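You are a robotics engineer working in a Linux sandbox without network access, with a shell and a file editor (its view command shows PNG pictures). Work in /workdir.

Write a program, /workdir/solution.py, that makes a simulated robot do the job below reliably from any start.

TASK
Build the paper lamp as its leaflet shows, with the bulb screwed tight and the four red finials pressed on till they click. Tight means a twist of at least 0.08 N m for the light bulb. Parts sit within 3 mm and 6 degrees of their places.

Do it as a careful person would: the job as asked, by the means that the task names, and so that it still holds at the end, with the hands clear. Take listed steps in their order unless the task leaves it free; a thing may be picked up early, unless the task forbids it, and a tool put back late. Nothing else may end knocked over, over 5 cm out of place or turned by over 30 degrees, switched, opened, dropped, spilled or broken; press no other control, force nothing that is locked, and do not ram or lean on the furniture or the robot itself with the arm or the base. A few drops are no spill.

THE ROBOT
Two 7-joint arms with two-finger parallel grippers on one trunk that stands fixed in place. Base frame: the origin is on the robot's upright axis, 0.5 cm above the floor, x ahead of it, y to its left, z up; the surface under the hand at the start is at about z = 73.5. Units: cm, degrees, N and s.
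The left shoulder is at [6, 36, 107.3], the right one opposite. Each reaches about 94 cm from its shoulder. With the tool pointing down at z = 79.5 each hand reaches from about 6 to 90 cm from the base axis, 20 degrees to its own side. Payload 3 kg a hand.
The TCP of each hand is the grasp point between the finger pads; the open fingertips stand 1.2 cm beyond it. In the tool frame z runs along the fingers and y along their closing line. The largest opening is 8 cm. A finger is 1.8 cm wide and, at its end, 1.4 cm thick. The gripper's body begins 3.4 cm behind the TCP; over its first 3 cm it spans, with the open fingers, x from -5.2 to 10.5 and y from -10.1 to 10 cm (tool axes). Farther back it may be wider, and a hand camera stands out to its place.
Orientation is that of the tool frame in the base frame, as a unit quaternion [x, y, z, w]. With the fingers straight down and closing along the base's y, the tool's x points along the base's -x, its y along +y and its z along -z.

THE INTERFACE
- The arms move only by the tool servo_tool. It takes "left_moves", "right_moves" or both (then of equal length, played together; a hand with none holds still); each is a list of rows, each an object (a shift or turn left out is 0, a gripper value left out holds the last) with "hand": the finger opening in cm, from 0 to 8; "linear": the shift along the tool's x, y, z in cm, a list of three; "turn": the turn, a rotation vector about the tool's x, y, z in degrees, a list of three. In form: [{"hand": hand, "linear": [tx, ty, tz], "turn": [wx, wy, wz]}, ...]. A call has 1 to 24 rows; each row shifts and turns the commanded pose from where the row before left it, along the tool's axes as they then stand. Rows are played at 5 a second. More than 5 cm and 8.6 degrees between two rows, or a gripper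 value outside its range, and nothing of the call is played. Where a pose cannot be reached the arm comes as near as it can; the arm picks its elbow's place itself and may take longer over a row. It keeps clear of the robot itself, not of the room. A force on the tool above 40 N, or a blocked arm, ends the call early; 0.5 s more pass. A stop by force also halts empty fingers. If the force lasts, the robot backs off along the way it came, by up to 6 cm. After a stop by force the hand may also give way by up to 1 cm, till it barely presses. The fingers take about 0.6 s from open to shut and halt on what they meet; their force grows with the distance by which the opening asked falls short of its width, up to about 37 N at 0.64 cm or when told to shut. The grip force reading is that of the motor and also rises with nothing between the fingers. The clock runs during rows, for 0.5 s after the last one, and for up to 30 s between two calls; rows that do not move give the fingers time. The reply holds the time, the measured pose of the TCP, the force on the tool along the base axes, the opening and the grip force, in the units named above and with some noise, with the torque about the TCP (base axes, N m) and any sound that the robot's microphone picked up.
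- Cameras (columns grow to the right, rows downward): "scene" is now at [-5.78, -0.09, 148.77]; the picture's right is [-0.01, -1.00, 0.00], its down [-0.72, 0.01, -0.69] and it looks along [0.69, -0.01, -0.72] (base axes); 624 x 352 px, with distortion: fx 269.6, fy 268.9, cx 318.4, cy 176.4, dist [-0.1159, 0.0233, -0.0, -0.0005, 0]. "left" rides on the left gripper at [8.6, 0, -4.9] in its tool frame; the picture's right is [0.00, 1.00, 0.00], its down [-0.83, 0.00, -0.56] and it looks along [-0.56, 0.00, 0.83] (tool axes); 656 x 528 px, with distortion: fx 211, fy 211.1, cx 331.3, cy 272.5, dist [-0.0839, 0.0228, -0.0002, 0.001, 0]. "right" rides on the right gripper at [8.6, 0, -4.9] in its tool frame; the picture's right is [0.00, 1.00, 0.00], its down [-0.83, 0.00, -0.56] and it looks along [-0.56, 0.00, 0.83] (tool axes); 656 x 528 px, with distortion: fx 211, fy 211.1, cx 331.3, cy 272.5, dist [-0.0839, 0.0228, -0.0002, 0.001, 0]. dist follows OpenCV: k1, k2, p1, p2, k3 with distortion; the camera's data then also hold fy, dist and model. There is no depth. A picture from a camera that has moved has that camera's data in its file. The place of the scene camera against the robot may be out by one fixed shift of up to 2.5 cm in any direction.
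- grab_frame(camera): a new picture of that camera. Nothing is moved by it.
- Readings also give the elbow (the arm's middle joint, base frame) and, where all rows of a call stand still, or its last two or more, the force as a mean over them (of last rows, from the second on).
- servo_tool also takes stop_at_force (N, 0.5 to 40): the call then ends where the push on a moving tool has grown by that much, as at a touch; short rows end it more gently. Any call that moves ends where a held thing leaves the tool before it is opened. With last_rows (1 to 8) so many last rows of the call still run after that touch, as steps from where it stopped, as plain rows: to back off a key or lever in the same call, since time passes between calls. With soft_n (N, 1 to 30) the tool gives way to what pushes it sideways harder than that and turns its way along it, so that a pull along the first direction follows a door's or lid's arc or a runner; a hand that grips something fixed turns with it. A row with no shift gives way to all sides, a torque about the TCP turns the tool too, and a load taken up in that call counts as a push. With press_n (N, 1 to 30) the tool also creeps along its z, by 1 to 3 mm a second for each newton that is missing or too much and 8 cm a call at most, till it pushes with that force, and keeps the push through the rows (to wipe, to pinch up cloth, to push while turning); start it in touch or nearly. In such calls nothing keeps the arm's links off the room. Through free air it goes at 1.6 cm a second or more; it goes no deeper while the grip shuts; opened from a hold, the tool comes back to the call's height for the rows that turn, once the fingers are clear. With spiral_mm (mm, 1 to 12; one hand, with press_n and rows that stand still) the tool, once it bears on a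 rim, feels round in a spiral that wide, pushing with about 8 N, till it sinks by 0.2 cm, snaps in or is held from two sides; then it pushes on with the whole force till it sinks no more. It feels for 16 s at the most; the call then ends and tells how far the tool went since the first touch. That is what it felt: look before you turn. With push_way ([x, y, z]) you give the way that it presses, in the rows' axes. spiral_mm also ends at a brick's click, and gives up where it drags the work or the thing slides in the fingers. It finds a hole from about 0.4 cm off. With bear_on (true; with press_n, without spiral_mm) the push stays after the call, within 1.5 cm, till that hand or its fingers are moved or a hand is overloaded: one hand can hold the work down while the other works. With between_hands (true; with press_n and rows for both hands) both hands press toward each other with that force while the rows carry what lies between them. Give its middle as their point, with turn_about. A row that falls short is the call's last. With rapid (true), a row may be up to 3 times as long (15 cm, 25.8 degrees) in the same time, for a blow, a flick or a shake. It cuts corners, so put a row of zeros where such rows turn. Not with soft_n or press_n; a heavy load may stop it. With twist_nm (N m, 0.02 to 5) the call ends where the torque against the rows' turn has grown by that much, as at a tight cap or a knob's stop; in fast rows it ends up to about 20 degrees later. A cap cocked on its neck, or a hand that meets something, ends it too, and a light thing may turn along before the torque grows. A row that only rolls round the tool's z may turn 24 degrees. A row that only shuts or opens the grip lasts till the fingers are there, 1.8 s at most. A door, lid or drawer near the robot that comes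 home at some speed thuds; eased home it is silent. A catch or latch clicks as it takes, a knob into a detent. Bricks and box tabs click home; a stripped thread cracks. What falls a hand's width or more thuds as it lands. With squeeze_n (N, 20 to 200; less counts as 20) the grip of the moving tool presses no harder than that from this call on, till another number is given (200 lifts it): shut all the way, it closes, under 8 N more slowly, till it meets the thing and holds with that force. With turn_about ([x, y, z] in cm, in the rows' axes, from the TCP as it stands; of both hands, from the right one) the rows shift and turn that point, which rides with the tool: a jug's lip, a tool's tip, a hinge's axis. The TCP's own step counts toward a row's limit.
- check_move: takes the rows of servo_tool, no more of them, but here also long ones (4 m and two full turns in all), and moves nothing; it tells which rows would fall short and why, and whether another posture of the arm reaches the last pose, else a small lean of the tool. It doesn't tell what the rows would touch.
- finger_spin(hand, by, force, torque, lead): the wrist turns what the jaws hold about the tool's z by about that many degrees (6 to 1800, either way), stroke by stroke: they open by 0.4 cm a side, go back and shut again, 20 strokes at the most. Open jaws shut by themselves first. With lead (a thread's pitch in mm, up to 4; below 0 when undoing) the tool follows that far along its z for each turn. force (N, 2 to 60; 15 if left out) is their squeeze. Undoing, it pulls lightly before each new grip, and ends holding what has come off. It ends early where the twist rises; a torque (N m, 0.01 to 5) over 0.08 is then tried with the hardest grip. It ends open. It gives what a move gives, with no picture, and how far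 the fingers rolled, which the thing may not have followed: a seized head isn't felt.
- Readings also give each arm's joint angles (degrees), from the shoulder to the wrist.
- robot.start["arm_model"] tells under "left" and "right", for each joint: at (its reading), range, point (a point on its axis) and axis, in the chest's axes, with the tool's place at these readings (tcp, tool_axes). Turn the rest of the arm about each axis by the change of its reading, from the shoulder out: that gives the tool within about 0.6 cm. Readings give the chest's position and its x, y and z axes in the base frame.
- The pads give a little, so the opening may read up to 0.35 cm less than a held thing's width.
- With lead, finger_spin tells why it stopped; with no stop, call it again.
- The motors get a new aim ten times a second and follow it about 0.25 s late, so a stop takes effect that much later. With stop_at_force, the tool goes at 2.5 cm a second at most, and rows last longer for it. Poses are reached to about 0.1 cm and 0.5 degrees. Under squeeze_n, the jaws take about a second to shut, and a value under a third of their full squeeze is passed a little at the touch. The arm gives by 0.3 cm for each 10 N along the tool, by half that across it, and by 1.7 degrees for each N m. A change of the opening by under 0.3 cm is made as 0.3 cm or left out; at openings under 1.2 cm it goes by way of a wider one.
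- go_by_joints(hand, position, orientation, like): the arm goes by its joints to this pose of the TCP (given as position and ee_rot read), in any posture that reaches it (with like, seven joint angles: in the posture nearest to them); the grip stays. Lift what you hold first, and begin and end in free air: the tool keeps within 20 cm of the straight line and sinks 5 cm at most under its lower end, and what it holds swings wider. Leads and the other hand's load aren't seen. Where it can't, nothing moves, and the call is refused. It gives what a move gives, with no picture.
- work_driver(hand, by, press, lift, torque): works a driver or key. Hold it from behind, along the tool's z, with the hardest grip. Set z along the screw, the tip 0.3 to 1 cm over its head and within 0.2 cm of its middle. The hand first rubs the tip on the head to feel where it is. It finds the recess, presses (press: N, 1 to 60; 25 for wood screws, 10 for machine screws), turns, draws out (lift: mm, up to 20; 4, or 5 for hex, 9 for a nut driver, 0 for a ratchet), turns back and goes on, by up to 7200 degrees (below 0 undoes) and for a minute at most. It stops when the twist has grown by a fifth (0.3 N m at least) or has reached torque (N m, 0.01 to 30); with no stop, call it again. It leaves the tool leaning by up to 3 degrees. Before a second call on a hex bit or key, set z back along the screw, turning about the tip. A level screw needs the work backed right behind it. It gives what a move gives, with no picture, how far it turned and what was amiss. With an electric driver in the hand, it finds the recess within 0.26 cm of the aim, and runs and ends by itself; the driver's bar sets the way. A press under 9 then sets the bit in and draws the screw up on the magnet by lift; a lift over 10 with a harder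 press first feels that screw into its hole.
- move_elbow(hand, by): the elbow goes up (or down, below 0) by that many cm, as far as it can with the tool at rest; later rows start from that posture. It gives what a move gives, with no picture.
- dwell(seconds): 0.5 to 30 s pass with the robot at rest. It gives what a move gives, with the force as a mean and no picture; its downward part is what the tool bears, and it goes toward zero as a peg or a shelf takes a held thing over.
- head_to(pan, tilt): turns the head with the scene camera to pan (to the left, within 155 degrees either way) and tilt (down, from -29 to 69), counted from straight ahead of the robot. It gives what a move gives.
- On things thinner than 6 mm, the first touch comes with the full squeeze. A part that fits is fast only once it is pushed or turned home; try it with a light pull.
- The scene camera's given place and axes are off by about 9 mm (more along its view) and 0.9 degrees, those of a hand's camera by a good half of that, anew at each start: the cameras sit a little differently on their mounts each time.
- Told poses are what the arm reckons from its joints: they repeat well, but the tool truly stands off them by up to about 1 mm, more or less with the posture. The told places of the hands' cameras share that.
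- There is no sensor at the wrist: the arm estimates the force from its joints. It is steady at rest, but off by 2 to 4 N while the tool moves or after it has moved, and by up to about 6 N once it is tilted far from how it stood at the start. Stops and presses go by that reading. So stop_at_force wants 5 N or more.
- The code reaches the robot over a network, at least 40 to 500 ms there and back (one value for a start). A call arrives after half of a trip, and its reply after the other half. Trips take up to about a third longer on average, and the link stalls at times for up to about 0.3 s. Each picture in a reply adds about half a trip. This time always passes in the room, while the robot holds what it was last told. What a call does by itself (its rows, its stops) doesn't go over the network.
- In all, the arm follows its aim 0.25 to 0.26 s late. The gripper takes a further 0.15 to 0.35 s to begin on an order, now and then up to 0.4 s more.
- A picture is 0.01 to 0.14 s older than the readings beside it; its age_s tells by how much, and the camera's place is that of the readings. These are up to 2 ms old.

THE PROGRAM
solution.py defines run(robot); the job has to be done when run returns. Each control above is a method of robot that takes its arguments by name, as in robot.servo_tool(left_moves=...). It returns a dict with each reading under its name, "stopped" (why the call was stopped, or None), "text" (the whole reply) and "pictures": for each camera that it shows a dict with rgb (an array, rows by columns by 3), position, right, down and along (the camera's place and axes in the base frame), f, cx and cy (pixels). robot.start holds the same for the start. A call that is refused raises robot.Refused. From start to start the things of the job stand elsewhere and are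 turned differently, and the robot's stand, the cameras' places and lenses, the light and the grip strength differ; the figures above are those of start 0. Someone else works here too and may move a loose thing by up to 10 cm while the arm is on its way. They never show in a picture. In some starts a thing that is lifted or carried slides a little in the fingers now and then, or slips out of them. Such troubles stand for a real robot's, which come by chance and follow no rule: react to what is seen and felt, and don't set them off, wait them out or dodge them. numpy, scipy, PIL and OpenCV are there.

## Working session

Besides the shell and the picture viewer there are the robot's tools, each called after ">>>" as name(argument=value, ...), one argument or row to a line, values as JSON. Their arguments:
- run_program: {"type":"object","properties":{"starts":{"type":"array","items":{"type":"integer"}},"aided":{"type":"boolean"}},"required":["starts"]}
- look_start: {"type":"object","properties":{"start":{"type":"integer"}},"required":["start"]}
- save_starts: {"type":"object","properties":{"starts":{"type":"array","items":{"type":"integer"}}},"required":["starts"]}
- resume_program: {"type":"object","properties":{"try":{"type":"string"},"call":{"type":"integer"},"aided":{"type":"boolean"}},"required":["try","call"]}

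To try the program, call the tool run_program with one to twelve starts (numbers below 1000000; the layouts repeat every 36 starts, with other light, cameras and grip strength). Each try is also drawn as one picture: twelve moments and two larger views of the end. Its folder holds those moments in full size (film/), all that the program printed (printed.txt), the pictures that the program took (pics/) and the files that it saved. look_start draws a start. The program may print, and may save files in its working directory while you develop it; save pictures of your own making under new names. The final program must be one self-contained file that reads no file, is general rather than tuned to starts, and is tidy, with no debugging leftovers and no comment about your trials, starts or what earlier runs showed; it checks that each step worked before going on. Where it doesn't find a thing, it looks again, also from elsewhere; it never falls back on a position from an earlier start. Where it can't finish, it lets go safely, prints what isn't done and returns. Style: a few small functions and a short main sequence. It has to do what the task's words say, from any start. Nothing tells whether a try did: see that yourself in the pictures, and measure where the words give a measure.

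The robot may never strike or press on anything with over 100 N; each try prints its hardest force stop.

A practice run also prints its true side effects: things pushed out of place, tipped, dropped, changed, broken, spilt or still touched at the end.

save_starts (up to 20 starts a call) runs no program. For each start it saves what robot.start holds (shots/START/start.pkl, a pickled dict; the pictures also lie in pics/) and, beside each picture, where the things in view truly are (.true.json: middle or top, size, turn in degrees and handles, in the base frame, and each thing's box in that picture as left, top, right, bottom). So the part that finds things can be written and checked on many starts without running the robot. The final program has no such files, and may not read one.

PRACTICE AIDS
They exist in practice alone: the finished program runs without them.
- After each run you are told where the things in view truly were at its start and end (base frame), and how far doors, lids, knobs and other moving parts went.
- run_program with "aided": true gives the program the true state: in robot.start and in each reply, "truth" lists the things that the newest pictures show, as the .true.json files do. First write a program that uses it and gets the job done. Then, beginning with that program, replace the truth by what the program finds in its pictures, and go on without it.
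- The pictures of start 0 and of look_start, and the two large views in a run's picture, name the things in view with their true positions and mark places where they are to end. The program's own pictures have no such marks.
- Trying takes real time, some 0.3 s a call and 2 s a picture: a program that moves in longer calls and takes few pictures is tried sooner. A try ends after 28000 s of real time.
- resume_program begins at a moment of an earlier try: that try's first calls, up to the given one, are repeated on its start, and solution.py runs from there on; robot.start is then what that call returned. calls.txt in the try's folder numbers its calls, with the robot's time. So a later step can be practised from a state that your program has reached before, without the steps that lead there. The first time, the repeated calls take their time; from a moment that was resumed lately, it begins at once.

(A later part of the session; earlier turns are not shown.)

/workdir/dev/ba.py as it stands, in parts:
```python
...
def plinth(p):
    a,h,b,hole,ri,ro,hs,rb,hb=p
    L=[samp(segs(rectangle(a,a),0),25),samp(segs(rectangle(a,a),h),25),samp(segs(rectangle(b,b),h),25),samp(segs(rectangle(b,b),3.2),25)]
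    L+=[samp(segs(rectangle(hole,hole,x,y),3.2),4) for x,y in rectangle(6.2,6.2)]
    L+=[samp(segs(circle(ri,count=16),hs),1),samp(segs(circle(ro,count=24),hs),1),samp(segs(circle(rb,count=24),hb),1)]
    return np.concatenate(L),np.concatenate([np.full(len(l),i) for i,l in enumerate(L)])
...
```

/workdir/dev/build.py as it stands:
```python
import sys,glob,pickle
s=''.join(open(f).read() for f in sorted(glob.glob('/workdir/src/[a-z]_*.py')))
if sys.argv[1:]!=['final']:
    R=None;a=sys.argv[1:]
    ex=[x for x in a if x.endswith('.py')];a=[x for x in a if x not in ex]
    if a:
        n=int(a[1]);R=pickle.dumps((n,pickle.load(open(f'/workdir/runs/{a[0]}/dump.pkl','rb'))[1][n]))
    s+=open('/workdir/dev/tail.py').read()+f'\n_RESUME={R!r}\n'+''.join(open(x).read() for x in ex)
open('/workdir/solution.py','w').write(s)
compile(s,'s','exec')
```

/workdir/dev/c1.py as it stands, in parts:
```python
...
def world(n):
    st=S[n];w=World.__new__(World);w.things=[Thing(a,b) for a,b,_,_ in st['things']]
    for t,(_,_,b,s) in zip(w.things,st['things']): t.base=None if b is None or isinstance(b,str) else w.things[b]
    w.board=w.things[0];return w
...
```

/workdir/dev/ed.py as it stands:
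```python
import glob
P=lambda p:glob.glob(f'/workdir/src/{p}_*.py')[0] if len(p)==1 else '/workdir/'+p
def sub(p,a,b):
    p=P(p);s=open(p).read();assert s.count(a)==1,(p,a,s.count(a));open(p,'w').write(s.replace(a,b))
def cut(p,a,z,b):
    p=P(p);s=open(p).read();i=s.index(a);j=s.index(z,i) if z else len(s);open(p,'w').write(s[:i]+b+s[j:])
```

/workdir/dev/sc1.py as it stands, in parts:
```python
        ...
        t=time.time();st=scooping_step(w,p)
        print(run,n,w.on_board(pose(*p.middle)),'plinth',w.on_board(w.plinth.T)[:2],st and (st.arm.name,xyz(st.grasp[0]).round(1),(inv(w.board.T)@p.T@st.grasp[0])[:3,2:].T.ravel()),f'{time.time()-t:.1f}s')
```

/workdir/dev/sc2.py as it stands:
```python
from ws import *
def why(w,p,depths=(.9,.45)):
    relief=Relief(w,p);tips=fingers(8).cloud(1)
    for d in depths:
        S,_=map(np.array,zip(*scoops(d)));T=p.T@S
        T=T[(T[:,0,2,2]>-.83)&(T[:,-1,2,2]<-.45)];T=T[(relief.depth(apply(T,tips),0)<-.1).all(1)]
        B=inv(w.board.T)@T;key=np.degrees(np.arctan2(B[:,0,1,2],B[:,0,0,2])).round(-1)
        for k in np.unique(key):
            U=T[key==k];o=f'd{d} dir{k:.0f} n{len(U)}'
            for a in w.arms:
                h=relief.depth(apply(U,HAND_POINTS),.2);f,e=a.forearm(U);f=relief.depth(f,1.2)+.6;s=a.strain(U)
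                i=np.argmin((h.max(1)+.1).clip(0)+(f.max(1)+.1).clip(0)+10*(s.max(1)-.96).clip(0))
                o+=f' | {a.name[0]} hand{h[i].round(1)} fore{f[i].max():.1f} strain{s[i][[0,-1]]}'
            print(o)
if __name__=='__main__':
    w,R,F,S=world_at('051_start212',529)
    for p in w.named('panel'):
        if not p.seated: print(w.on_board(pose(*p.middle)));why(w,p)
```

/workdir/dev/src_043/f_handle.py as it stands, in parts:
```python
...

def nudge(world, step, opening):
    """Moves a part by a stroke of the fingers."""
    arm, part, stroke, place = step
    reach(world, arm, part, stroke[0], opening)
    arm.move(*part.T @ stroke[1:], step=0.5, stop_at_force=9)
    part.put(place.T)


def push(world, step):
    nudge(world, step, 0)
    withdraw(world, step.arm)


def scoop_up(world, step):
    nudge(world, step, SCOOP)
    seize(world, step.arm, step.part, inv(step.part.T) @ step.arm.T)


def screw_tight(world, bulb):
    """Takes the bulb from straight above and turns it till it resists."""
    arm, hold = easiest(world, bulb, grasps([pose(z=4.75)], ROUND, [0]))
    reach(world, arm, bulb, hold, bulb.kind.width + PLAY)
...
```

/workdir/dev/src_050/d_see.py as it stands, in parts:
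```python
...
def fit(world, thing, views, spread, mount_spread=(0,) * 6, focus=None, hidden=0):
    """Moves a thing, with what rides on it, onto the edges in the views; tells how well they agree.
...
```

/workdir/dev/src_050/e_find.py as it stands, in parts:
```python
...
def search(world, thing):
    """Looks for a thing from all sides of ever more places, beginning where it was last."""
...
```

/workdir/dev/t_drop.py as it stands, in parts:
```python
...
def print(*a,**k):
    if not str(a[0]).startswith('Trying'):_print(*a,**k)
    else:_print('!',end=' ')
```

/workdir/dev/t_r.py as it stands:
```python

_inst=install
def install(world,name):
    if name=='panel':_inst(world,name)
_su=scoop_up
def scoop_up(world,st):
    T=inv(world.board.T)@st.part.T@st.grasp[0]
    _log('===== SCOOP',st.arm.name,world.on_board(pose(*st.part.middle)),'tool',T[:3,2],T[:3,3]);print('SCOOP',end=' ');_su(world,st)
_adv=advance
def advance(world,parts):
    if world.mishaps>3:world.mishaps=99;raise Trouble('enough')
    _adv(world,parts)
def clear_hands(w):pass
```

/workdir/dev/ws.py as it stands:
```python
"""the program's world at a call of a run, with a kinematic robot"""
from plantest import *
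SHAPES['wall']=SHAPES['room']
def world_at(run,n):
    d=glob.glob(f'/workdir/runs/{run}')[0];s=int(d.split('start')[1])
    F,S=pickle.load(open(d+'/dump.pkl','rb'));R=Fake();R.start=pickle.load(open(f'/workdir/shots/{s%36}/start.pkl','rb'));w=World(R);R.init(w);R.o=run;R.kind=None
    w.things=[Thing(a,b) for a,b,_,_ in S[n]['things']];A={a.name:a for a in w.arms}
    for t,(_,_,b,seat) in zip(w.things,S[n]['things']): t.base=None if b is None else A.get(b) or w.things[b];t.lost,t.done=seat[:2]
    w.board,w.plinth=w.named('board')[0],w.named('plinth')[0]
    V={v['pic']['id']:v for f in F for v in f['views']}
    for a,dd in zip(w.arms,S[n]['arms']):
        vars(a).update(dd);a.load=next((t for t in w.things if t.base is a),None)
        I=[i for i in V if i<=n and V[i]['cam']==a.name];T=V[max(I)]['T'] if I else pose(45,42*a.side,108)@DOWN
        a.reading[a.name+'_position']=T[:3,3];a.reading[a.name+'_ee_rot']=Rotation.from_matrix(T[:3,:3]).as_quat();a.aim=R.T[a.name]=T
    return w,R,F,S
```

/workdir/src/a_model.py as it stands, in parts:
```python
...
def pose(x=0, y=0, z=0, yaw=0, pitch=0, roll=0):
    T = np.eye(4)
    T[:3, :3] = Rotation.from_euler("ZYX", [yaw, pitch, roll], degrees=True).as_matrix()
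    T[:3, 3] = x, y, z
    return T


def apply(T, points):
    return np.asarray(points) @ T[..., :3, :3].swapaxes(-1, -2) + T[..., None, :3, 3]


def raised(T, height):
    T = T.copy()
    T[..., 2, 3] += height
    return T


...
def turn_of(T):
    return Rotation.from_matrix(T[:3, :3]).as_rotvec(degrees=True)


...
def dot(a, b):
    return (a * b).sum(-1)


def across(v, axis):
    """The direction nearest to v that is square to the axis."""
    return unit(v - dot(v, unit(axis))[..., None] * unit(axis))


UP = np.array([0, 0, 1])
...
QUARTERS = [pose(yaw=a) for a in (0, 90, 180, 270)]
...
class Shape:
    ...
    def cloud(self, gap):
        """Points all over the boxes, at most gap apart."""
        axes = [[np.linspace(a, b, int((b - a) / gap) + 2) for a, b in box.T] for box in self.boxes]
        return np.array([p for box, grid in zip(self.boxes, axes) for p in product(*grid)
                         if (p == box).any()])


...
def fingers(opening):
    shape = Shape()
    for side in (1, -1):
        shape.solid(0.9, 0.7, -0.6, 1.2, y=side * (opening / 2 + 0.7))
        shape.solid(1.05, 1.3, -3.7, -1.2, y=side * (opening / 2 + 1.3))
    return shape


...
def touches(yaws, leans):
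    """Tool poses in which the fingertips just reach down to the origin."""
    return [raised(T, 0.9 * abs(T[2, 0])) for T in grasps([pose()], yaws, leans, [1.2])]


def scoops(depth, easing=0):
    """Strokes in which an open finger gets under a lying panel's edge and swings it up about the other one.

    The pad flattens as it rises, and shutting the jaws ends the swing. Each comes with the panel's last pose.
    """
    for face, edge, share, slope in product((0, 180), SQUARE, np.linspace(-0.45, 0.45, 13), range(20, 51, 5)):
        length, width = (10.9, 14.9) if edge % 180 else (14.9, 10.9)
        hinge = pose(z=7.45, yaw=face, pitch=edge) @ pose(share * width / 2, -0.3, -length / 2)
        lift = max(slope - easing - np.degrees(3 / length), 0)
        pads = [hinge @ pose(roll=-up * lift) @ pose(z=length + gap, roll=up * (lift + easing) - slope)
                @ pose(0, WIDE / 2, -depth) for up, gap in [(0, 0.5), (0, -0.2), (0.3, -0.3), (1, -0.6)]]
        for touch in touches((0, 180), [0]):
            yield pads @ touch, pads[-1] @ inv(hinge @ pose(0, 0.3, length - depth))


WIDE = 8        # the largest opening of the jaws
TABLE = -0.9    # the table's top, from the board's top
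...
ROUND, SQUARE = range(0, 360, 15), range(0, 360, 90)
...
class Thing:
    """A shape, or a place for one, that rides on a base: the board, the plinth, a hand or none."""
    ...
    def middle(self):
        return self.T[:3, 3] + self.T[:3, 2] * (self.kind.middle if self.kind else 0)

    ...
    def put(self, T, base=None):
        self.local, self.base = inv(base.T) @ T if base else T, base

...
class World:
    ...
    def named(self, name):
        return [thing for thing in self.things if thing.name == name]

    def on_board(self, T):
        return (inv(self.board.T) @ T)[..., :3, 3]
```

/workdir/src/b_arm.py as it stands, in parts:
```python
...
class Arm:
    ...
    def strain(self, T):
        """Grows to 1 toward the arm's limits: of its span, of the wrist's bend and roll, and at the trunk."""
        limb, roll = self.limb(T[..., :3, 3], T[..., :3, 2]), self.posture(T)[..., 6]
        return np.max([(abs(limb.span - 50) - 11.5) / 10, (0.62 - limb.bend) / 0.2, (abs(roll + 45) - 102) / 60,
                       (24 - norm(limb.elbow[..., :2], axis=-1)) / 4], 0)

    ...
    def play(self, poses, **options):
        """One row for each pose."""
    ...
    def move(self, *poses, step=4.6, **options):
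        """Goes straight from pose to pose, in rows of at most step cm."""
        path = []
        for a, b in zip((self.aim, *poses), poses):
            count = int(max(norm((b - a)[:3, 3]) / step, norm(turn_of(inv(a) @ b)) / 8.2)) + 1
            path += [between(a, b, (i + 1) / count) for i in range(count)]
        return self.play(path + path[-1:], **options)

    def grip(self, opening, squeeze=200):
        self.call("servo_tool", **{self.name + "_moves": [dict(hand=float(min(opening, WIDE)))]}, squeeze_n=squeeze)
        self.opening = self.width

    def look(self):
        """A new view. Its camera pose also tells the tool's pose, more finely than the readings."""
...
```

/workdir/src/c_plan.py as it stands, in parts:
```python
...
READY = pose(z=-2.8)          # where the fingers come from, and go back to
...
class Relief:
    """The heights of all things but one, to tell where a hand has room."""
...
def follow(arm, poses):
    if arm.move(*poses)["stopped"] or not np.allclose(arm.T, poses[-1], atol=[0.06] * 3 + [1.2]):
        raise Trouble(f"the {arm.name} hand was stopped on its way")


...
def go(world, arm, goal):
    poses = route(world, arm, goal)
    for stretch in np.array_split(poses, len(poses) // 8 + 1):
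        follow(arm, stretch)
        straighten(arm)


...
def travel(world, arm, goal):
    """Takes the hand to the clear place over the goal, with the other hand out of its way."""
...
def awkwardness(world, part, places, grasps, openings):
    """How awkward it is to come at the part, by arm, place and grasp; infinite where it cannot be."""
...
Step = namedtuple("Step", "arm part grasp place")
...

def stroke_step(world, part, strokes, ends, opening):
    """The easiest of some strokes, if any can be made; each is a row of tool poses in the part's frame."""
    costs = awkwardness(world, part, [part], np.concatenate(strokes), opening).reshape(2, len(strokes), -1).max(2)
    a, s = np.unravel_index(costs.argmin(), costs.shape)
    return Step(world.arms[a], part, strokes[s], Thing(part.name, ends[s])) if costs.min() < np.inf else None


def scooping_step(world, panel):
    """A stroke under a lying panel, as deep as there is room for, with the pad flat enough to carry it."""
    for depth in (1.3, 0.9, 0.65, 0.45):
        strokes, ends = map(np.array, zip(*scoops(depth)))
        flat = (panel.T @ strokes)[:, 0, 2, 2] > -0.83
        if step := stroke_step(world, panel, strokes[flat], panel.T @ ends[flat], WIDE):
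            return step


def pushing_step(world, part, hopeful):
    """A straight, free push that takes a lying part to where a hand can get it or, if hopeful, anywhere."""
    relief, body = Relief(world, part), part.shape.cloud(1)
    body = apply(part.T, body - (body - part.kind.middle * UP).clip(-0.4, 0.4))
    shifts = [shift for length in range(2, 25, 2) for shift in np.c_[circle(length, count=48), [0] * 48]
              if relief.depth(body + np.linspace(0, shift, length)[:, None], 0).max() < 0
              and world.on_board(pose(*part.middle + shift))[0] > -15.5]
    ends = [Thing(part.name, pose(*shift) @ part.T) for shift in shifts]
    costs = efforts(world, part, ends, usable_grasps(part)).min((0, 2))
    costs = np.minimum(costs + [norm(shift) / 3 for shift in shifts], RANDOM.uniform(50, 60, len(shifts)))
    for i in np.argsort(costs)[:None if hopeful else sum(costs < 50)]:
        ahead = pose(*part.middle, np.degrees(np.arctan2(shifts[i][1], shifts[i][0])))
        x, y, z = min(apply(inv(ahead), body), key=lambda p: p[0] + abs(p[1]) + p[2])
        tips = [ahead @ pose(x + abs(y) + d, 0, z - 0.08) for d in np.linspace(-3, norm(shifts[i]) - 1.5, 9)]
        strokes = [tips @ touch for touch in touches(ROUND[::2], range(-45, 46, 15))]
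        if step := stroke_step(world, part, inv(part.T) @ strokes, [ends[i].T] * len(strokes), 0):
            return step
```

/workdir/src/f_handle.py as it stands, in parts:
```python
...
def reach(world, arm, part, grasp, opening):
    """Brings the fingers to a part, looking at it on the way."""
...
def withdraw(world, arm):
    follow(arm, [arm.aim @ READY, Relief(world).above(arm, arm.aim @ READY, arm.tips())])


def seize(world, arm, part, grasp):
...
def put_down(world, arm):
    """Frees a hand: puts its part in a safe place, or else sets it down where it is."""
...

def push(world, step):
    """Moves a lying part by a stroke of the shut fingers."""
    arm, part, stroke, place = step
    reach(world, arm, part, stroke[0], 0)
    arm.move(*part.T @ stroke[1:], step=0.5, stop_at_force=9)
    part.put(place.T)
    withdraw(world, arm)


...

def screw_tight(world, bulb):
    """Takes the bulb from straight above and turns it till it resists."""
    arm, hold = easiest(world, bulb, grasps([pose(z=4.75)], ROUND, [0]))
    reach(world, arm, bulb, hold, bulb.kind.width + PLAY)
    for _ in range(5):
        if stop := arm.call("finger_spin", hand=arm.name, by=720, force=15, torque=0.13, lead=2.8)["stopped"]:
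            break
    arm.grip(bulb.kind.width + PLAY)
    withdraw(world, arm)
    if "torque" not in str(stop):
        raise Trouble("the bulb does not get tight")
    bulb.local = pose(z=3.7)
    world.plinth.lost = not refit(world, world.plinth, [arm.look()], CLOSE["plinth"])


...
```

>>> resume_program(
  try="051_start212",
  call=529,
  aided=true,
)

```text
start 212: the program ran to its end; ended at 851 s after 14 calls; force stops 0; side effects: none; picture: runs/054_start212/film.png
truly, at the start (base frame, cm): lamp plinth middle [63.4, 5.1, 78.4], turned -96.0 degrees; grooved post middle [74.0, 37.2, 85.3], turned -96.0 degrees; grooved post middle [73.4, 31.0, 85.3], turned -6.0 degrees; grooved post middle [72.8, 24.8, 85.3], turned -6.0 degrees; grooved post middle [72.2, 18.7, 85.3], turned -96.0 degrees; paper panel middle [63.7, -11.8, 83.2], turned 174.0 degrees; paper panel middle [63.2, -17.4, 83.2], turned 174.0 degrees; paper panel middle [62.6, -23.0, 83.2], turned 174.0 degrees; paper panel middle [62.1, -28.5, 83.2], turned 174.0 degrees; top frame middle [57.5, 37.3, 76.4], turned -123.0 degrees; light bulb middle [44.2, 4.8, 77.2], turned 13.0 degrees; red finial middle [43.9, 0.8, 77.0], turned -13.0 degrees; red finial middle [46.6, -29.6, 77.0], turned -151.0 degrees; red finial middle [43.9, -14.9, 77.0], turned -63.0 degrees; red finial middle [42.2, -28.1, 77.0], turned 52.0 degrees; blue work board middle [59.4, 5.5, 76.1], turned -96.0 degrees
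truly, at the end (base frame, cm): lamp plinth middle [63.2, 5.0, 78.4], turned -96.0 degrees; grooved post middle [56.4, -0.5, 87.0], turned -7.0 degrees; grooved post middle [57.6, 11.8, 87.0], turned -97.0 degrees; grooved post middle [68.8, -1.8, 87.0], turned 85.0 degrees; grooved post middle [70.0, 10.6, 87.0], turned 175.0 degrees; paper panel middle [63.8, 11.2, 86.5], turned 174.0 degrees; paper panel middle [59.5, -19.2, 78.0], turned 2.0 degrees; paper panel middle [69.4, 4.4, 86.5], turned 84.0 degrees; paper panel middle [64.6, -9.9, 77.6], turned 86.0 degrees; top frame middle [57.4, 37.3, 76.4], turned -123.0 degrees; light bulb middle [44.1, 4.8, 77.2], turned 14.0 degrees; red finial middle [43.7, 0.8, 77.0], turned -13.0 degrees; red finial middle [46.3, -29.5, 77.0], turned -151.0 degrees; red finial middle [43.7, -14.9, 77.0], turned -63.0 degrees; red finial middle [41.9, -28.1, 77.0], turned 52.0 degrees; blue work board middle [59.2, 5.4, 76.1], turned -96.0 degrees
SCOOP up 541 [  2.5 -24.5   2.2] 2.0 93 [1.5 2.9] tip [  8.1 -22.3   6.8] err [ 0.4 -2.6  2.9]
shut 0.0 543 [  2.5 -24.5   2.2] 2.0 93 [1.5 2.9] tip [  5.1 -22.4   9.4] err [ 0.4 -2.6  2.9]
Stopping: end. Not done: panel, frame, finial.
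END calls 543 clock 851 cpu 4
```

```bash
cd /workdir && cat > dev/t_t.py <<'E'

_inst=install
def install(world,name):
    if name in('post','panel'):_inst(world,name)
_ins=insert
def insert(world,arm,place):
    part=arm.load
    if part.name!='panel' or sum(p.done for p in world.named('panel'))<3:return _ins(world,arm,place)
    T=world.board.T@pose(6,-30.5,1.9,roll=-14)
    T=min([T@q@inv(part.local) for q in QUARTERS[::2]],key=lambda T:norm(turn_of(inv(T)@arm.T)))
    go(world,arm,T);follow(arm,[T]);arm.load=None;part.put(world.board.T@pose(6,-30.5,1.9,roll=-90));arm.grip(4);follow(arm,[raised(T,6)])
    search(world,part);arm.grip(3);arm.grip(2);raise KeyError('laid')
def clear_hands(w):pass
E
python3 dev/build.py dev/t_t.py
```

```text
(no output)
```

>>> run_program(
  starts=[244,237,238],
  aided=true,
)

```text
start 244: the program ran to its end; ended at 565 s after 352 calls; force stops 0; side effects: none; picture: runs/055_start244/film.png
truly, at the start (base frame, cm): lamp plinth middle [47.2, 5.1, 78.1], turned 8.0 degrees; grooved post middle [61.6, 42.5, 85.0], turned -77.0 degrees; grooved post middle [62.9, 36.5, 85.0], turned 13.0 degrees; grooved post middle [64.3, 30.4, 85.0], turned 13.0 degrees; grooved post middle [65.6, 24.4, 85.0], turned -77.0 degrees; paper panel middle [67.1, -7.2, 82.9], turned -167.0 degrees; paper panel middle [68.3, -12.7, 82.9], turned -167.0 degrees; paper panel middle [69.5, -18.2, 82.9], turned -167.0 degrees; paper panel middle [70.8, -23.6, 82.9], turned -167.0 degrees; top frame middle [49.0, 39.8, 76.1], turned -176.0 degrees; light bulb middle [57.7, 21.4, 76.9], turned -117.0 degrees; red finial middle [53.9, -6.9, 76.7], turned 129.0 degrees; red finial middle [59.2, 8.7, 76.7], turned 55.0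 degrees; red finial middle [58.8, -20.7, 76.7], turned -5.0 degrees; blue work board middle [57.6, 7.8, 75.8], turned -77.0 degrees; paper lamp leaflet middle [89.4, 10.9, 87.8], turned -83.0 degrees
truly, at the end (base frame, cm): lamp plinth middle [47.2, 5.1, 78.1], turned 8.0 degrees; grooved post middle [40.2, 10.3, 86.7], turned -82.0 degrees; grooved post middle [42.0, -1.9, 86.7], turned 8.0 degrees; grooved post middle [52.5, 12.2, 86.7], turned -172.0 degrees; grooved post middle [54.2, -0.1, 86.7], turned 98.0 degrees; paper panel middle [53.3, 6.1, 86.2], turned 98.0 degrees; paper panel middle [48.1, -1.0, 86.2], turned -172.0 degrees; paper panel middle [46.4, 11.3, 86.2], turned -171.0 degrees; paper panel middle [68.3, -12.5, 77.3], turned -167.0 degrees; top frame middle [49.0, 39.8, 76.1], turned -176.0 degrees; light bulb middle [57.7, 21.4, 76.9], turned -117.0 degrees; red finial middle [53.9, -6.9, 76.7], turned 129.0 degrees; red finial middle [76.3, -25.8, 76.7], turned 102.0 degrees; red finial middle [59.2, 8.7, 76.7], turned 55.0 degrees; red finial middle [58.8, -20.7, 76.7], turned -5.0 degrees; blue work board middle [57.6, 7.8, 75.8], turned -77.0 degrees
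Trying again: the panel is not in the right hand.

EXC KeyError('laid') ['advance:1368', 'transfer:1453', 'transfer:1266', 'insert:1500']
END calls 352 clock 565 cpu 76

start 237: the program ran to its end; ended at 533 s after 316 calls; force stops 0; side effects: none; picture: runs/055_start237/film.png
truly, at the start (base frame, cm): lamp plinth middle [69.7, -4.9, 77.5], turned 99.0 degrees; grooved post middle [84.4, 28.2, 84.4], turned -89.0 degrees; grooved post middle [84.5, 22.0, 84.4], turned 1.0 degrees; grooved post middle [84.7, 15.8, 84.4], turned 1.0 degrees; grooved post middle [84.8, 9.6, 84.4], turned -89.0 degrees; paper panel middle [80.1, -21.7, 82.4], turned -179.0 degrees; paper panel middle [80.3, -27.3, 82.4], turned -179.0 degrees; paper panel middle [80.4, -32.9, 82.4], turned -179.0 degrees; paper panel middle [80.6, -38.5, 82.4], turned -179.0 degrees; top frame middle [70.4, 29.5, 75.6], turned -104.0 degrees; light bulb middle [68.9, -17.8, 76.4], turned 125.0 degrees; red finial middle [65.0, -36.3, 76.1], turned -41.0 degrees; red finial middle [73.8, -40.5, 76.1], turned 2.0 degrees; red finial middle [60.2, -37.9, 76.1], turned -30.0 degrees; red finial middle [65.8, -41.6, 76.1], turned 41.0 degrees
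truly, at the end (base frame, cm): lamp plinth middle [69.7, -4.9, 77.5], turned 99.0 degrees; grooved post middle [62.6, 0.3, 86.1], turned -82.0 degrees; grooved post middle [76.8, -10.0, 86.1], turned 99.0 degrees; grooved post middle [64.5, -11.9, 86.1], turned 9.0 degrees; grooved post middle [74.8, 2.2, 86.1], turned -170.0 degrees; paper panel middle [75.8, -3.9, 85.6], turned -81.0 degrees; paper panel middle [70.6, -10.9, 85.6], turned 9.0 degrees; paper panel middle [68.7, 1.2, 85.6], turned -171.0 degrees; paper panel middle [79.9, -26.8, 76.8], turned -177.0 degrees; top frame middle [70.4, 29.5, 75.6], turned -104.0 degrees; light bulb middle [68.9, -17.8, 76.4], turned 125.0 degrees; red finial middle [65.0, -36.3, 76.1], turned -41.0 degrees; red finial middle [73.8, -40.5, 76.1], turned 2.0 degrees; red finial middle [60.2, -37.9, 76.1], turned -30.0 degrees; red finial middle [65.8, -41.6, 76.1], turned 41.0 degrees; paper lamp leaflet middle [102.8, -12.0, 87.3], turned -89.0 degrees

EXC KeyError('laid') ['advance:1368', 'transfer:1453', 'transfer:1266', 'insert:1500']
END calls 316 clock 533 cpu 63

start 238: the program ran to its end; ended at 603 s after 307 calls; force stops 0; side effects: none; picture: runs/055_start238/film.png
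truly, at the start (base frame, cm): lamp plinth middle [49.3, 2.2, 76.6], turned -84.0 degrees; grooved post middle [53.2, 35.8, 83.5], turned -84.0 degrees; grooved post middle [53.8, 29.6, 83.5], turned 6.0 degrees; grooved post middle [54.5, 23.5, 83.5], turned 6.0 degrees; grooved post middle [55.2, 17.3, 83.5], turned -84.0 degrees; paper panel middle [53.0, -14.3, 81.4], turned -174.0 degrees; paper panel middle [53.6, -19.8, 81.4], turned -174.0 degrees; paper panel middle [54.2, -25.4, 81.4], turned -174.0 degrees; paper panel middle [54.8, -31.0, 81.4], turned -174.0 degrees; top frame middle [37.7, 38.5, 74.7], turned -109.0 degrees; light bulb middle [32.8, 6.5, 75.5], turned 156.0 degrees; red finial middle [43.1, -32.5, 75.2], turned 146.0 degrees; red finial middle [35.3, -8.2, 75.2], turned 94.0 degrees; red finial middle [35.9, -4.3, 75.2], turned 76.0 degrees; red finial middle [36.6, -24.9, 75.2], turned -6.0 degrees; paper lamp leaflet middle [76.7, 6.5, 86.3], turned -95.0 degrees
truly, at the end (base frame, cm): lamp plinth middle [49.3, 2.2, 76.6], turned -84.0 degrees; grooved post middle [42.4, 7.7, 85.2], turned -84.0 degrees; grooved post middle [43.7, -4.6, 85.2], turned 6.0 degrees; grooved post middle [54.7, 9.0, 85.2], turned -172.0 degrees; grooved post middle [56.1, -3.3, 85.2], turned 97.0 degrees; paper panel middle [55.4, 2.9, 84.7], turned 96.0 degrees; paper panel middle [49.8, -3.9, 84.7], turned -174.0 degrees; paper panel middle [48.5, 8.3, 84.7], turned -174.0 degrees; paper panel middle [53.3, -19.6, 75.9], turned -172.0 degrees; top frame middle [37.7, 38.5, 74.7], turned -109.0 degrees; light bulb middle [31.8, 5.0, 75.5], turned -136.0 degrees; red finial middle [43.1, -32.5, 75.2], turned 146.0 degrees; red finial middle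 [35.3, -8.2, 75.2], turned 94.0 degrees; red finial middle [35.9, -4.3, 75.2], turned 76.0 degrees; red finial middle [36.6, -24.9, 75.2], turned -6.0 degrees; blue work board middle [45.3, 1.8, 74.3], turned -84.0 degrees

EXC KeyError('laid') ['advance:1368', 'transfer:1453', 'transfer:1266', 'insert:1500']
END calls 307 clock 602 cpu 60
```

```bash
cd /workdir && cat > dev/t_u.py <<'E'

def tru(world,arm,part):
    arm.look();return min([t for t in _S[('truth',_G['n'])] if 'panel' in t['name']],key=lambda t:norm(t['centre']-part.middle))
def tryit(world,arm,part,way,slope,depth,easing=0,rapid=False,fwd=.6,share=0,lift=22):
    C=[]
    for face,edge,touch in product((0,180),SQUARE,touches((0,180),[0])):
        length=10.9 if edge%180 else 14.9
        hinge=part.T@pose(z=7.45,yaw=face,pitch=edge)@pose(share,-0.3,-length/2)
        if hinge[2,1]<0 or -hinge[:3,2]@world.board.T[:3,:3]@way<.7:continue
        s=slope-np.degrees(np.arcsin(hinge[2,2]))
        C.append(np.array([hinge@pose(roll=-up*lift)@pose(z=length+gap,roll=up*(lift+easing)-s)@pose(0,4,-depth)@touch for up,gap in[(0,.5),(0,-.2),(1,-fwd)]]))
    P=min(C,key=lambda P:arm.strain(P).max());arm.grip(8)
    if norm((arm.T-P[0])[:3,3])>15 or norm(turn_of(inv(arm.T)@P[0]))>30:travel(world,arm,P[0]@READY)
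    arm.move(P[0]@READY);r=arm.move(P[0],P[1],step=.4,stop_at_force=7)['stopped']
    if rapid:arm.play([P[2]]*2,rapid=True)
    else:r=r or arm.move(P[2],step=.5,stop_at_force=8)['stopped']
    t=tru(world,arm,part);ok=t['centre'][2]>part.middle[2]+1
    print(way,slope,depth,easing,rapid,fwd,f'strain{arm.strain(P).max():.1f}','STOP'*bool(r),'UP' if ok else 'no',world.on_board(pose(*t['centre'])).round(1),_G['n'])
    if ok:arm.move(P[1],P[0],step=.5,stop_at_force=8);arm.move(arm.aim@READY)
    arm.move(raised(arm.aim,5));t=tru(world,arm,part);part.put(pose(*t['centre']-part.middle)@part.T);fit(world,part,[arm.look()],(.1,.1,.05,5,1,1))
def clear_hands(w):pass
E
cat > dev/t_v.py <<'E'
def install(world,name):
    arm=world.arms[1];part=[p for p in world.named('panel') if not p.seated][0]
    for a in [(50,.6),(50,.6,0,True,1.5),(47,.5,10),(50,.6,10,True,1.5)]:tryit(world,arm,part,[0,1,0],*a)
    raise KeyError
E
python3 dev/build.py 055_start237 315 dev/t_u.py dev/t_v.py; cd dev; python3 - <<'E'
from sc2 import *
for r,n in(('055_start237',315),('055_start244',351),('055_start238',306)):
    w,R,F,S=world_at(r,n);print(r,'leaflet',w.on_board(w.named('leaflet')[0].T),'plinth',w.on_board(w.plinth.T))
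    for p in w.named('panel'):
        if not p.seated: print(w.on_board(pose(*p.middle)));why(w,p,[.5])
E
```

```text
055_start237 leaflet [19.54 -7.52 -0.92] plinth [-3.96  0.23  0.02]
[  5.68 -21.91   1.86]
d0.5 dir-180 n100 | l hand[ 6.4  3.8  1.9 -4.7] fore2.7 strain[3.91 3.65] | r hand[ 6.4  5.1  1.9 -4.7] fore-15.2 strain[2.3  1.99]
d0.5 dir-90 n78 | l hand[21.7 20.8 19.4 15.6] fore0.9 strain[1.42 1.43] | r hand[17.5 17.4 14.4  2.9] fore5.8 strain[1.01 0.83]
d0.5 dir0 n130 | l hand[ 1.8  1.8  1.  -0.7] fore0.2 strain[1.47 1.51] | r hand[-0.8 -0.8 -2.7 -6.6] fore-7.4 strain[3.49 2.82]
d0.5 dir90 n58 | l hand[-0.3 -0.3 -3.3 -8. ] fore-11.6 strain[4.11 3.75] | r hand[-0.3 -0.3 -3.3 -8. ] fore-14.7 strain[0.54 0.4 ]
055_start244 leaflet [22.5  -3.05 -0.87] plinth [-10.69  -0.36  -0.03]
[  6.04 -22.1    1.8 ]
d0.5 dir-180 n78 | l hand[ 3.8  3.8  0.5 -6.5] fore3.2 strain[2.01 1.76] | r hand[ 3.8  2.4  0.5 -6.5] fore-15.3 strain[1.47 1.16]
d0.5 dir-90 n54 | l hand[-0.7 -0.7 -3.6 -9.6] fore4.1 strain[1.67 1.03] | r hand[-0.7 -0.7 -3.6 -9.6] fore4.2 strain[ 0.14 -0.08]
d0.5 dir-0 n78 | l hand[-0.7 -0.7 -2.6 -6.5] fore8.6 strain[0.86 0.57] | r hand[-0.7 -0.7 -2.6 -6.5] fore-8.2 strain[4.17 3.49]
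d0.5 dir90 n42 | l hand[-0.7 -0.3 -3.2 -8. ] fore-1.5 strain[2.49 2.1 ] | r hand[-0.7 -0.3 -3.2 -8. ] fore-16.9 strain[ 0.   -0.13]
055_start238 leaflet [22.43  3.01 -0.77] plinth [ 3.94 -0.01  0.04]
[  5.56 -22.16   1.85]
d0.5 dir-180 n74 | l hand[ 6.4  6.4  3.1 -4.7] fore4.7 strain[1.21 0.97] | r hand[ 6.4  5.   3.1 -4.7] fore-18.8 strain[-0.18 -0.51]
d0.5 dir-90 n66 | l hand[17.5 17.5 14.6  6.4] fore6.4 strain[2.74 1.99] | r hand[17.4 16.1 13.2  2.9] fore1.6 strain[-0.44 -0.32]
d0.5 dir0 n78 | l hand[-0.6 -0.7 -2.5 -6.5] fore-11.1 strain[0.95 0.72] | r hand[-0.7 -0.7 -2.5 -6.5] fore-15.3 strain[5.38 4.86]
d0.5 dir90 n54 | l hand[-0.7 -0.3 -3.2 -8. ] fore-7.8 strain[2.06 1.63] | r hand[-0.7 -0.3 -3.2 -8. ] fore-16.9 strain[0.86 0.57]
```

>>> resume_program(
  try="055_start237",
  call=315,
  aided=true,
)

```text
start 237: the program ran to its end; ended at 592 s after 42 calls; force stops 0; side effects: none; picture: runs/056_start237/film.png
truly, at the start (base frame, cm): lamp plinth middle [69.7, -4.9, 77.5], turned 99.0 degrees; grooved post middle [84.4, 28.2, 84.4], turned -89.0 degrees; grooved post middle [84.5, 22.0, 84.4], turned 1.0 degrees; grooved post middle [84.7, 15.8, 84.4], turned 1.0 degrees; grooved post middle [84.8, 9.6, 84.4], turned -89.0 degrees; paper panel middle [80.1, -21.7, 82.4], turned -179.0 degrees; paper panel middle [80.3, -27.3, 82.4], turned -179.0 degrees; paper panel middle [80.4, -32.9, 82.4], turned -179.0 degrees; paper panel middle [80.6, -38.5, 82.4], turned -179.0 degrees; top frame middle [70.4, 29.5, 75.6], turned -104.0 degrees; light bulb middle [68.9, -17.8, 76.4], turned 125.0 degrees; red finial middle [65.0, -36.3, 76.1], turned -41.0 degrees; red finial middle [73.8, -40.5, 76.1], turned 2.0 degrees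; red finial middle [60.2, -37.9, 76.1], turned -30.0 degrees; red finial middle [65.8, -41.6, 76.1], turned 41.0 degrees
truly, at the end (base frame, cm): lamp plinth middle [69.7, -4.9, 77.5], turned 99.0 degrees; grooved post middle [62.6, 0.3, 86.1], turned -82.0 degrees; grooved post middle [76.8, -10.0, 86.1], turned 99.0 degrees; grooved post middle [64.5, -11.9, 86.1], turned 9.0 degrees; grooved post middle [74.8, 2.2, 86.1], turned -170.0 degrees; paper panel middle [75.8, -3.9, 85.6], turned -81.0 degrees; paper panel middle [70.6, -10.9, 85.6], turned 9.0 degrees; paper panel middle [68.7, 1.2, 85.6], turned -171.0 degrees; paper panel middle [79.7, -20.3, 76.8], turned -175.0 degrees; top frame middle [70.4, 29.5, 75.6], turned -104.0 degrees; light bulb middle [68.9, -17.8, 76.4], turned 125.0 degrees; red finial middle [65.0, -36.3, 76.1], turned -41.0 degrees; red finial middle [73.8, -40.5, 76.1], turned 2.0 degrees; red finial middle [60.2, -37.9, 76.1], turned -30.0 degrees; red finial middle [65.8, -41.6, 76.1], turned 41.0 degrees; paper lamp leaflet middle [102.8, -12.0, 87.3], turned -89.0 degrees
[0, 1, 0] 50 0.6 0 False 0.6 strain0.7  no [  5.7 -21.    1.9] 326
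[0, 1, 0] 50 0.6 0 True 1.5 strain0.6  no [  5.7 -17.7   1.9] 334
[0, 1, 0] 47 0.5 10 False 0.6 strain0.7  UP [  5.6 -16.3   3.6] 342
[0, 1, 0] 50 0.6 10 True 1.5 strain0.6  UP [  5.5 -14.9   3.6] 352

EXC KeyError() ['run:1483', 'run:1404', 'install:1513']
END calls 357 clock 592 cpu 1
```

```bash
cd /workdir && cat > dev/t_v.py <<'E'
def install(world,name):
    arm=world.arms[1];part=[p for p in world.named('panel') if not p.seated][0]
    for a in [(41,.5,6,0,.3),(44,.5,6,0,.3),(46,.5,6,0,.3),(48,.55,6,0,.3),(50,.6,8,0,.3),(50,.6,0,0,.3),(55,.6,0,0,.3)]:tryit(world,arm,part,[0,1,0],*a,lift=12)
    raise KeyError
E
sed -i "s/part.middle\[2\]+1$/part.middle[2]+.5/" dev/t_u.py; python3 dev/build.py 055_start237 315 dev/t_u.py dev/t_v.py
```

```text
(no output)
```

>>> resume_program(
  try="055_start237",
  call=315,
  aided=true,
)

```text
start 237: the program ran to its end; ended at 618 s after 65 calls; force stops 0; side effects: none; picture: runs/057_start237/film.png
truly, at the start (base frame, cm): lamp plinth middle [69.7, -4.9, 77.5], turned 99.0 degrees; grooved post middle [84.4, 28.2, 84.4], turned -89.0 degrees; grooved post middle [84.5, 22.0, 84.4], turned 1.0 degrees; grooved post middle [84.7, 15.8, 84.4], turned 1.0 degrees; grooved post middle [84.8, 9.6, 84.4], turned -89.0 degrees; paper panel middle [80.1, -21.7, 82.4], turned -179.0 degrees; paper panel middle [80.3, -27.3, 82.4], turned -179.0 degrees; paper panel middle [80.4, -32.9, 82.4], turned -179.0 degrees; paper panel middle [80.6, -38.5, 82.4], turned -179.0 degrees; top frame middle [70.4, 29.5, 75.6], turned -104.0 degrees; light bulb middle [68.9, -17.8, 76.4], turned 125.0 degrees; red finial middle [65.0, -36.3, 76.1], turned -41.0 degrees; red finial middle [73.8, -40.5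, 76.1], turned 2.0 degrees; red finial middle [60.2, -37.9, 76.1], turned -30.0 degrees; red finial middle [65.8, -41.6, 76.1], turned 41.0 degrees
truly, at the end (base frame, cm): lamp plinth middle [69.7, -4.9, 77.5], turned 99.0 degrees; grooved post middle [62.6, 0.3, 86.1], turned -82.0 degrees; grooved post middle [76.8, -10.0, 86.1], turned 99.0 degrees; grooved post middle [64.5, -11.9, 86.1], turned 9.0 degrees; grooved post middle [74.8, 2.2, 86.1], turned -170.0 degrees; paper panel middle [75.8, -3.9, 85.6], turned -81.0 degrees; paper panel middle [70.6, -10.9, 85.6], turned 9.0 degrees; paper panel middle [68.7, 1.2, 85.6], turned -171.0 degrees; paper panel middle [79.9, -21.0, 76.8], turned -177.0 degrees; top frame middle [70.4, 29.5, 75.6], turned -104.0 degrees; light bulb middle [68.9, -17.8, 76.4], turned 125.0 degrees; red finial middle [65.0, -36.3, 76.1], turned -41.0 degrees; red finial middle [73.8, -40.5, 76.1], turned 2.0 degrees; red finial middle [60.2, -37.9, 76.1], turned -30.0 degrees; red finial middle [65.8, -41.6, 76.1], turned 41.0 degrees; blue work board middle [73.7, -5.1, 75.2], turned -89.0 degrees
[0, 1, 0] 41 0.5 6 0 0.3 strain0.7  no [  5.7 -21.2   1.9] 325
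[0, 1, 0] 44 0.5 6 0 0.3 strain0.7  no [  5.7 -20.4   1.9] 333
[0, 1, 0] 46 0.5 6 0 0.3 strain0.7  no [  5.7 -19.5   1.9] 341
[0, 1, 0] 48 0.55 6 0 0.3 strain0.7  no [  5.7 -18.6   1.9] 349
[0, 1, 0] 50 0.6 8 0 0.3 strain0.7  no [  5.8 -17.7   1.9] 357
[0, 1, 0] 50 0.6 0 0 0.3 strain0.6  UP [  5.8 -17.    2.7] 365
[0, 1, 0] 55 0.6 0 0 0.3 strain0.6  UP [  5.8 -16.3   2.5] 375

EXC KeyError() ['run:1483', 'run:1404', 'install:1513']
END calls 380 clock 617 cpu 2
```

```bash
cd /workdir && cat > dev/t_v.py <<'E'
def install(world,name):
    arm=world.arms[1];part=[p for p in world.named('panel') if not p.seated][0]
    t=tru(world,arm,part);part.put(pose(*t['centre']-part.middle)@part.T)
    for a in [(50,.7,10,0,.3),(50,.7,0,0,.3),(55,.8,0,0,.3)]:tryit(world,arm,part,[0,1,0],*a,lift=24)
    raise KeyError
E
python3 dev/build.py 057_start237 377 dev/t_u.py dev/t_v.py; tail -4 runs/057_start237/calls.txt
```

```text
377 615.5 s servo_tool
378 616.8 s servo_tool
379 617.0 s grab_frame
380 617.3 s grab_frame
```

>>> resume_program(
  try="057_start237",
  call=377,
  aided=true,
)

```text
start 237: the program ran to its end; ended at 650 s after 28 calls; force stops 0; side effects: none; picture: runs/058_start237/film.png
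truly, at the start (base frame, cm): lamp plinth middle [69.7, -4.9, 77.5], turned 99.0 degrees; grooved post middle [84.4, 28.2, 84.4], turned -89.0 degrees; grooved post middle [84.5, 22.0, 84.4], turned 1.0 degrees; grooved post middle [84.7, 15.8, 84.4], turned 1.0 degrees; grooved post middle [84.8, 9.6, 84.4], turned -89.0 degrees; paper panel middle [80.1, -21.7, 82.4], turned -179.0 degrees; paper panel middle [80.3, -27.3, 82.4], turned -179.0 degrees; paper panel middle [80.4, -32.9, 82.4], turned -179.0 degrees; paper panel middle [80.6, -38.5, 82.4], turned -179.0 degrees; top frame middle [70.4, 29.5, 75.6], turned -104.0 degrees; light bulb middle [68.9, -17.8, 76.4], turned 125.0 degrees; red finial middle [65.0, -36.3, 76.1], turned -41.0 degrees; red finial middle [73.8, -40.5, 76.1], turned 2.0 degrees; red finial middle [60.2, -37.9, 76.1], turned -30.0 degrees; red finial middle [65.8, -41.6, 76.1], turned 41.0 degrees
truly, at the end (base frame, cm): lamp plinth middle [69.7, -4.9, 77.5], turned 99.0 degrees; grooved post middle [62.6, 0.3, 86.1], turned -82.0 degrees; grooved post middle [76.8, -10.0, 86.1], turned 99.0 degrees; grooved post middle [64.5, -11.9, 86.1], turned 9.0 degrees; grooved post middle [74.8, 2.2, 86.1], turned -170.0 degrees; paper panel middle [75.8, -3.9, 85.6], turned -81.0 degrees; paper panel middle [70.6, -10.9, 85.6], turned 9.0 degrees; paper panel middle [68.7, 1.2, 85.6], turned -171.0 degrees; paper panel middle [80.0, -20.0, 77.1], turned -174.0 degrees; top frame middle [70.4, 29.5, 75.6], turned -104.0 degrees; light bulb middle [68.9, -17.8, 76.4], turned 124.0 degrees; red finial middle [65.0, -36.3, 76.1], turned -41.0 degrees; red finial middle [73.8, -40.5, 76.1], turned 2.0 degrees; red finial middle [60.2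, -37.9, 76.1], turned -30.0 degrees; red finial middle [65.8, -41.6, 76.1], turned 41.0 degrees; paper lamp leaflet middle [102.8, -12.0, 87.3], turned -89.0 degrees
[0, 1, 0] 50 0.7 10 0 0.3 strain0.6  no [  5.8 -15.6   1.9] 385
[0, 1, 0] 50 0.7 0 0 0.3 strain0.6  UP [  5.8 -14.5   3.8] 393
[0, 1, 0] 55 0.8 0 0 0.3 strain0.9 STOP no [  5.9 -15.2   2.2] 402

EXC KeyError() ['run:1483', 'run:1404', 'install:1514']
END calls 405 clock 649 cpu 1
```

```bash
cd /workdir/dev && python3 - <<'E'
from ed import *
cut('a','def scoops','WIDE = 8','')
cut('c','def stroke_step','def pushing_step','''def stroke_step(world, part, strokes, ends, opening):
    """The easiest of some strokes, if any can be made; each is a row of tool poses, and leaves the part at an end."""
    strokes = inv(part.T) @ strokes
    costs = awkwardness(world, part, [part], np.concatenate(strokes), opening).reshape(2, len(strokes), -1).max(2)
    a, s = np.unravel_index(costs.argmin(), costs.shape)
    return Step(world.arms[a], part, strokes[s], Thing(part.name, ends[s])) if costs.min() < np.inf else None


def run_up(relief, panel, way):
    """The slide after which a panel is stopped or nearly tips; till then its edge would slip off a finger."""
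    body = apply(panel.T, panel.shape.cloud(0.5))
    for length in np.arange(0.3, 12, 0.5):
        gaps = -relief.depth(body[:, None] + length * way, 0)
        if gaps.min() < -0.4 or gaps[dot(body - panel.middle, way) > 2.2].min() > 0.4:
            return length * way
    return 0.3 * way


def scoops(relief, panel, depth, slopes):
    """Strokes in which a slanting finger gets under a lying panel's edge and swings it up about the other one.

    The pad goes from its first slope to its last, and shutting the jaws makes the rest of the swing.
    """
    for edge, share in product(SQUARE, np.linspace(-0.22, 0.22, 13)):
        length, width = (10.9, 14.9) if edge % 180 else (14.9, 10.9)
        local = pose(0, 0, 7.45, 180 * (panel.T[2, 1] < 0), edge) @ pose(share * width, -0.3, -length / 2)
        hinge = panel.T @ local
        slide = run_up(relief, panel, across(-hinge[:3, 2], UP))
        first, last = slopes - np.degrees(np.arcsin(hinge[2, 2]))
        swing = max(last - np.degrees(3 / length), 0)
        pad = lambda up, gap: (hinge @ pose(roll=-up * swing) @ pose(z=length + gap, roll=up * swing)
                               @ pose(roll=-np.interp(up, [0, 0.4], [first, last])) @ pose(0, WIDE / 2, -depth))
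        pads = [pad(0, 0.5)] + [pose(*shift) @ pad(0, 0) for shift in np.linspace(0, slide, 5)]
        pads += [pose(*slide) @ pad(up, -up) for up in (0.1, 0.2, 0.4, 0.7, 1)]
        for touch in touches((0, 180), [0]):
            yield pads @ touch, pads[-1] @ inv(local @ pose(0, 0.3, length - depth))


def scooping_step(world, panel):
    """The scoop with the flattest pad, as deep under the panel as there is room for."""
    for slopes, depth in product([(35, 35), (42, 38), (50, 40), (50, 50)], (1.2, 0.7)):
        if step := stroke_step(world, panel, *zip(*scoops(Relief(world, panel), panel, depth, slopes)), WIDE):
            return step


''')
sub('c','inv(part.T) @ strokes, [ends','strokes, [ends')
cut('f','def push(','def screw_tight','''def nudge(world, step, opening):
    """Moves a lying part by a stroke of the fingers."""
    arm, part, stroke, place = step
    reach(world, arm, part, stroke[0], opening)
    arm.move(*part.T @ stroke[1:], step=0.5, stop_at_force=9)
    part.put(place.T)


def push(world, step):
    nudge(world, step, 0)
    withdraw(world, step.arm)


def scoop_up(world, step):
    """Lifts a fallen panel by its edge and stands it in its rack."""
    nudge(world, step, WIDE)
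    seize(world, step.arm, step.part, inv(step.part.T) @ step.arm.T)
    put_down(world, step.arm)


''')
E
cat > sc3.py <<'E'
from ws import *
for r,n in(('055_start237',315),('055_start244',351),('055_start238',306)):
    w,R,F,S=world_at(r,n);p=[p for p in w.named('panel') if not p.seated][0];o=r[-3:]
    def one():
        st=scooping_step(w,p)
        if not st:return '-'
        T=inv(w.board.T)@p.T@st.grasp;sl=np.degrees(np.arcsin(-T[[0,-1],2,2]))
        return f"{st.arm.name[0]}{np.degrees(np.arctan2(T[0,1,2],T[0,0,2])):.0f}:{sl[0]:.0f}/{sl[1]:.0f}+{norm((T[5]-T[1])[:3,3]):.0f}"
    t=time.time();print(o,one(),f'{time.time()-t:.1f}s')
    for y in(-16,-21,-26,-31,-35):
        o=f'y{y}'
        for x,a in((6,90),(5,80),(7,105),(6,60),(6,120),(6,0)):
            p.put(w.board.T@pose(x,y,1.6,a)@p.kind.lying);o+=' '+one()
        print(o)
E
python3 sc3.py; cd ..; python3 dev/build.py 055_start244 351 dev/t_r.py
```

```text
237 r92:50/40+6 1.4s
y-16 r90:50/40+1 - - - - r90:50/40+0
y-21 r90:50/40+5 - - - - r90:50/40+5
y-26 r90:50/40+10 - - - - r90:50/40+10
y-31 r90:50/40+0 r80:50/40+0 - r60:50/50+0 - r90:50/40+0
y-35 r-90:50/40+0 - - - - r-90:50/40+0
244 - 1.8s
y-16 r90:50/40+0 - - - - r90:50/40+0
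y-21 r90:50/40+5 - - - - r90:50/40+5
y-26 r90:50/40+10 - - - - r90:50/40+10
y-31 r90:50/40+0 r80:50/40+0 r105:50/40+0 - r120:50/40+0 r90:50/40+0
y-35 r-90:50/50+0 r-100:50/40+0 - - - r-90:50/40+0
238 - 1.9s
y-16 - - - l60:50/40+0 l30:50/40+0 -
y-21 - - - - - -
y-26 - - - - - r180:50/40+2
y-31 r90:42/38+0 r80:42/38+0 r105:42/38+0 - r120:42/38+0 r90:50/40+0
y-35 r180:50/40+2 r170:50/40+2 r-165:50/40+3 r150:50/40+4 r120:50/40+0 r90:50/40+0
```

>>> resume_program(
  try="055_start244",
  call=351,
  aided=true,
)

```text
start 244: the program ran to its end; ended at 926 s after 187 calls; force stops 0; side effects: none; picture: runs/059_start244/film.png
truly, at the start (base frame, cm): lamp plinth middle [47.2, 5.1, 78.1], turned 8.0 degrees; grooved post middle [61.6, 42.5, 85.0], turned -77.0 degrees; grooved post middle [62.9, 36.5, 85.0], turned 13.0 degrees; grooved post middle [64.3, 30.4, 85.0], turned 13.0 degrees; grooved post middle [65.6, 24.4, 85.0], turned -77.0 degrees; paper panel middle [67.1, -7.2, 82.9], turned -167.0 degrees; paper panel middle [68.3, -12.7, 82.9], turned -167.0 degrees; paper panel middle [69.5, -18.2, 82.9], turned -167.0 degrees; paper panel middle [70.8, -23.6, 82.9], turned -167.0 degrees; top frame middle [49.0, 39.8, 76.1], turned -176.0 degrees; light bulb middle [57.7, 21.4, 76.9], turned -117.0 degrees; red finial middle [53.9, -6.9, 76.7], turned 129.0 degrees; red finial middle [59.2, 8.7, 76.7], turned 55.0 degrees; red finial middle [58.8, -20.7, 76.7], turned -5.0 degrees; blue work board middle [57.6, 7.8, 75.8], turned -77.0 degrees; paper lamp leaflet middle [89.4, 10.9, 87.8], turned -83.0 degrees
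truly, at the end (base frame, cm): lamp plinth middle [47.2, 5.1, 78.1], turned 8.0 degrees; grooved post middle [40.2, 10.4, 86.7], turned -82.0 degrees; grooved post middle [42.0, -1.9, 86.7], turned 9.0 degrees; grooved post middle [52.5, 12.2, 86.7], turned -172.0 degrees; grooved post middle [54.2, -0.1, 86.7], turned 98.0 degrees; paper panel middle [53.3, 6.1, 86.2], turned 98.0 degrees; paper panel middle [48.1, -1.0, 86.2], turned -172.0 degrees; paper panel middle [46.4, 11.3, 86.2], turned -171.0 degrees; paper panel middle [41.0, 4.2, 86.2], turned -82.0 degrees; top frame middle [49.0, 39.8, 76.1], turned -176.0 degrees; light bulb middle [57.7, 21.4, 76.9], turned -117.0 degrees; red finial middle [42.3, 20.8, 76.7], turned -107.0 degrees; red finial middle [76.3, -25.8, 76.7], turned 102.0 degrees; red finial middle [47.1, -8.1, 76.7], turned -50.0 degrees; blue work board middle [57.6, 7.8, 75.8], turned -77.0 degrees
Trying again: a panel lies where no hand can take it.
Trying again: a panel lies where no hand can take it.
SCOOP The lamp is built.
END calls 538 clock 926 cpu 163
```

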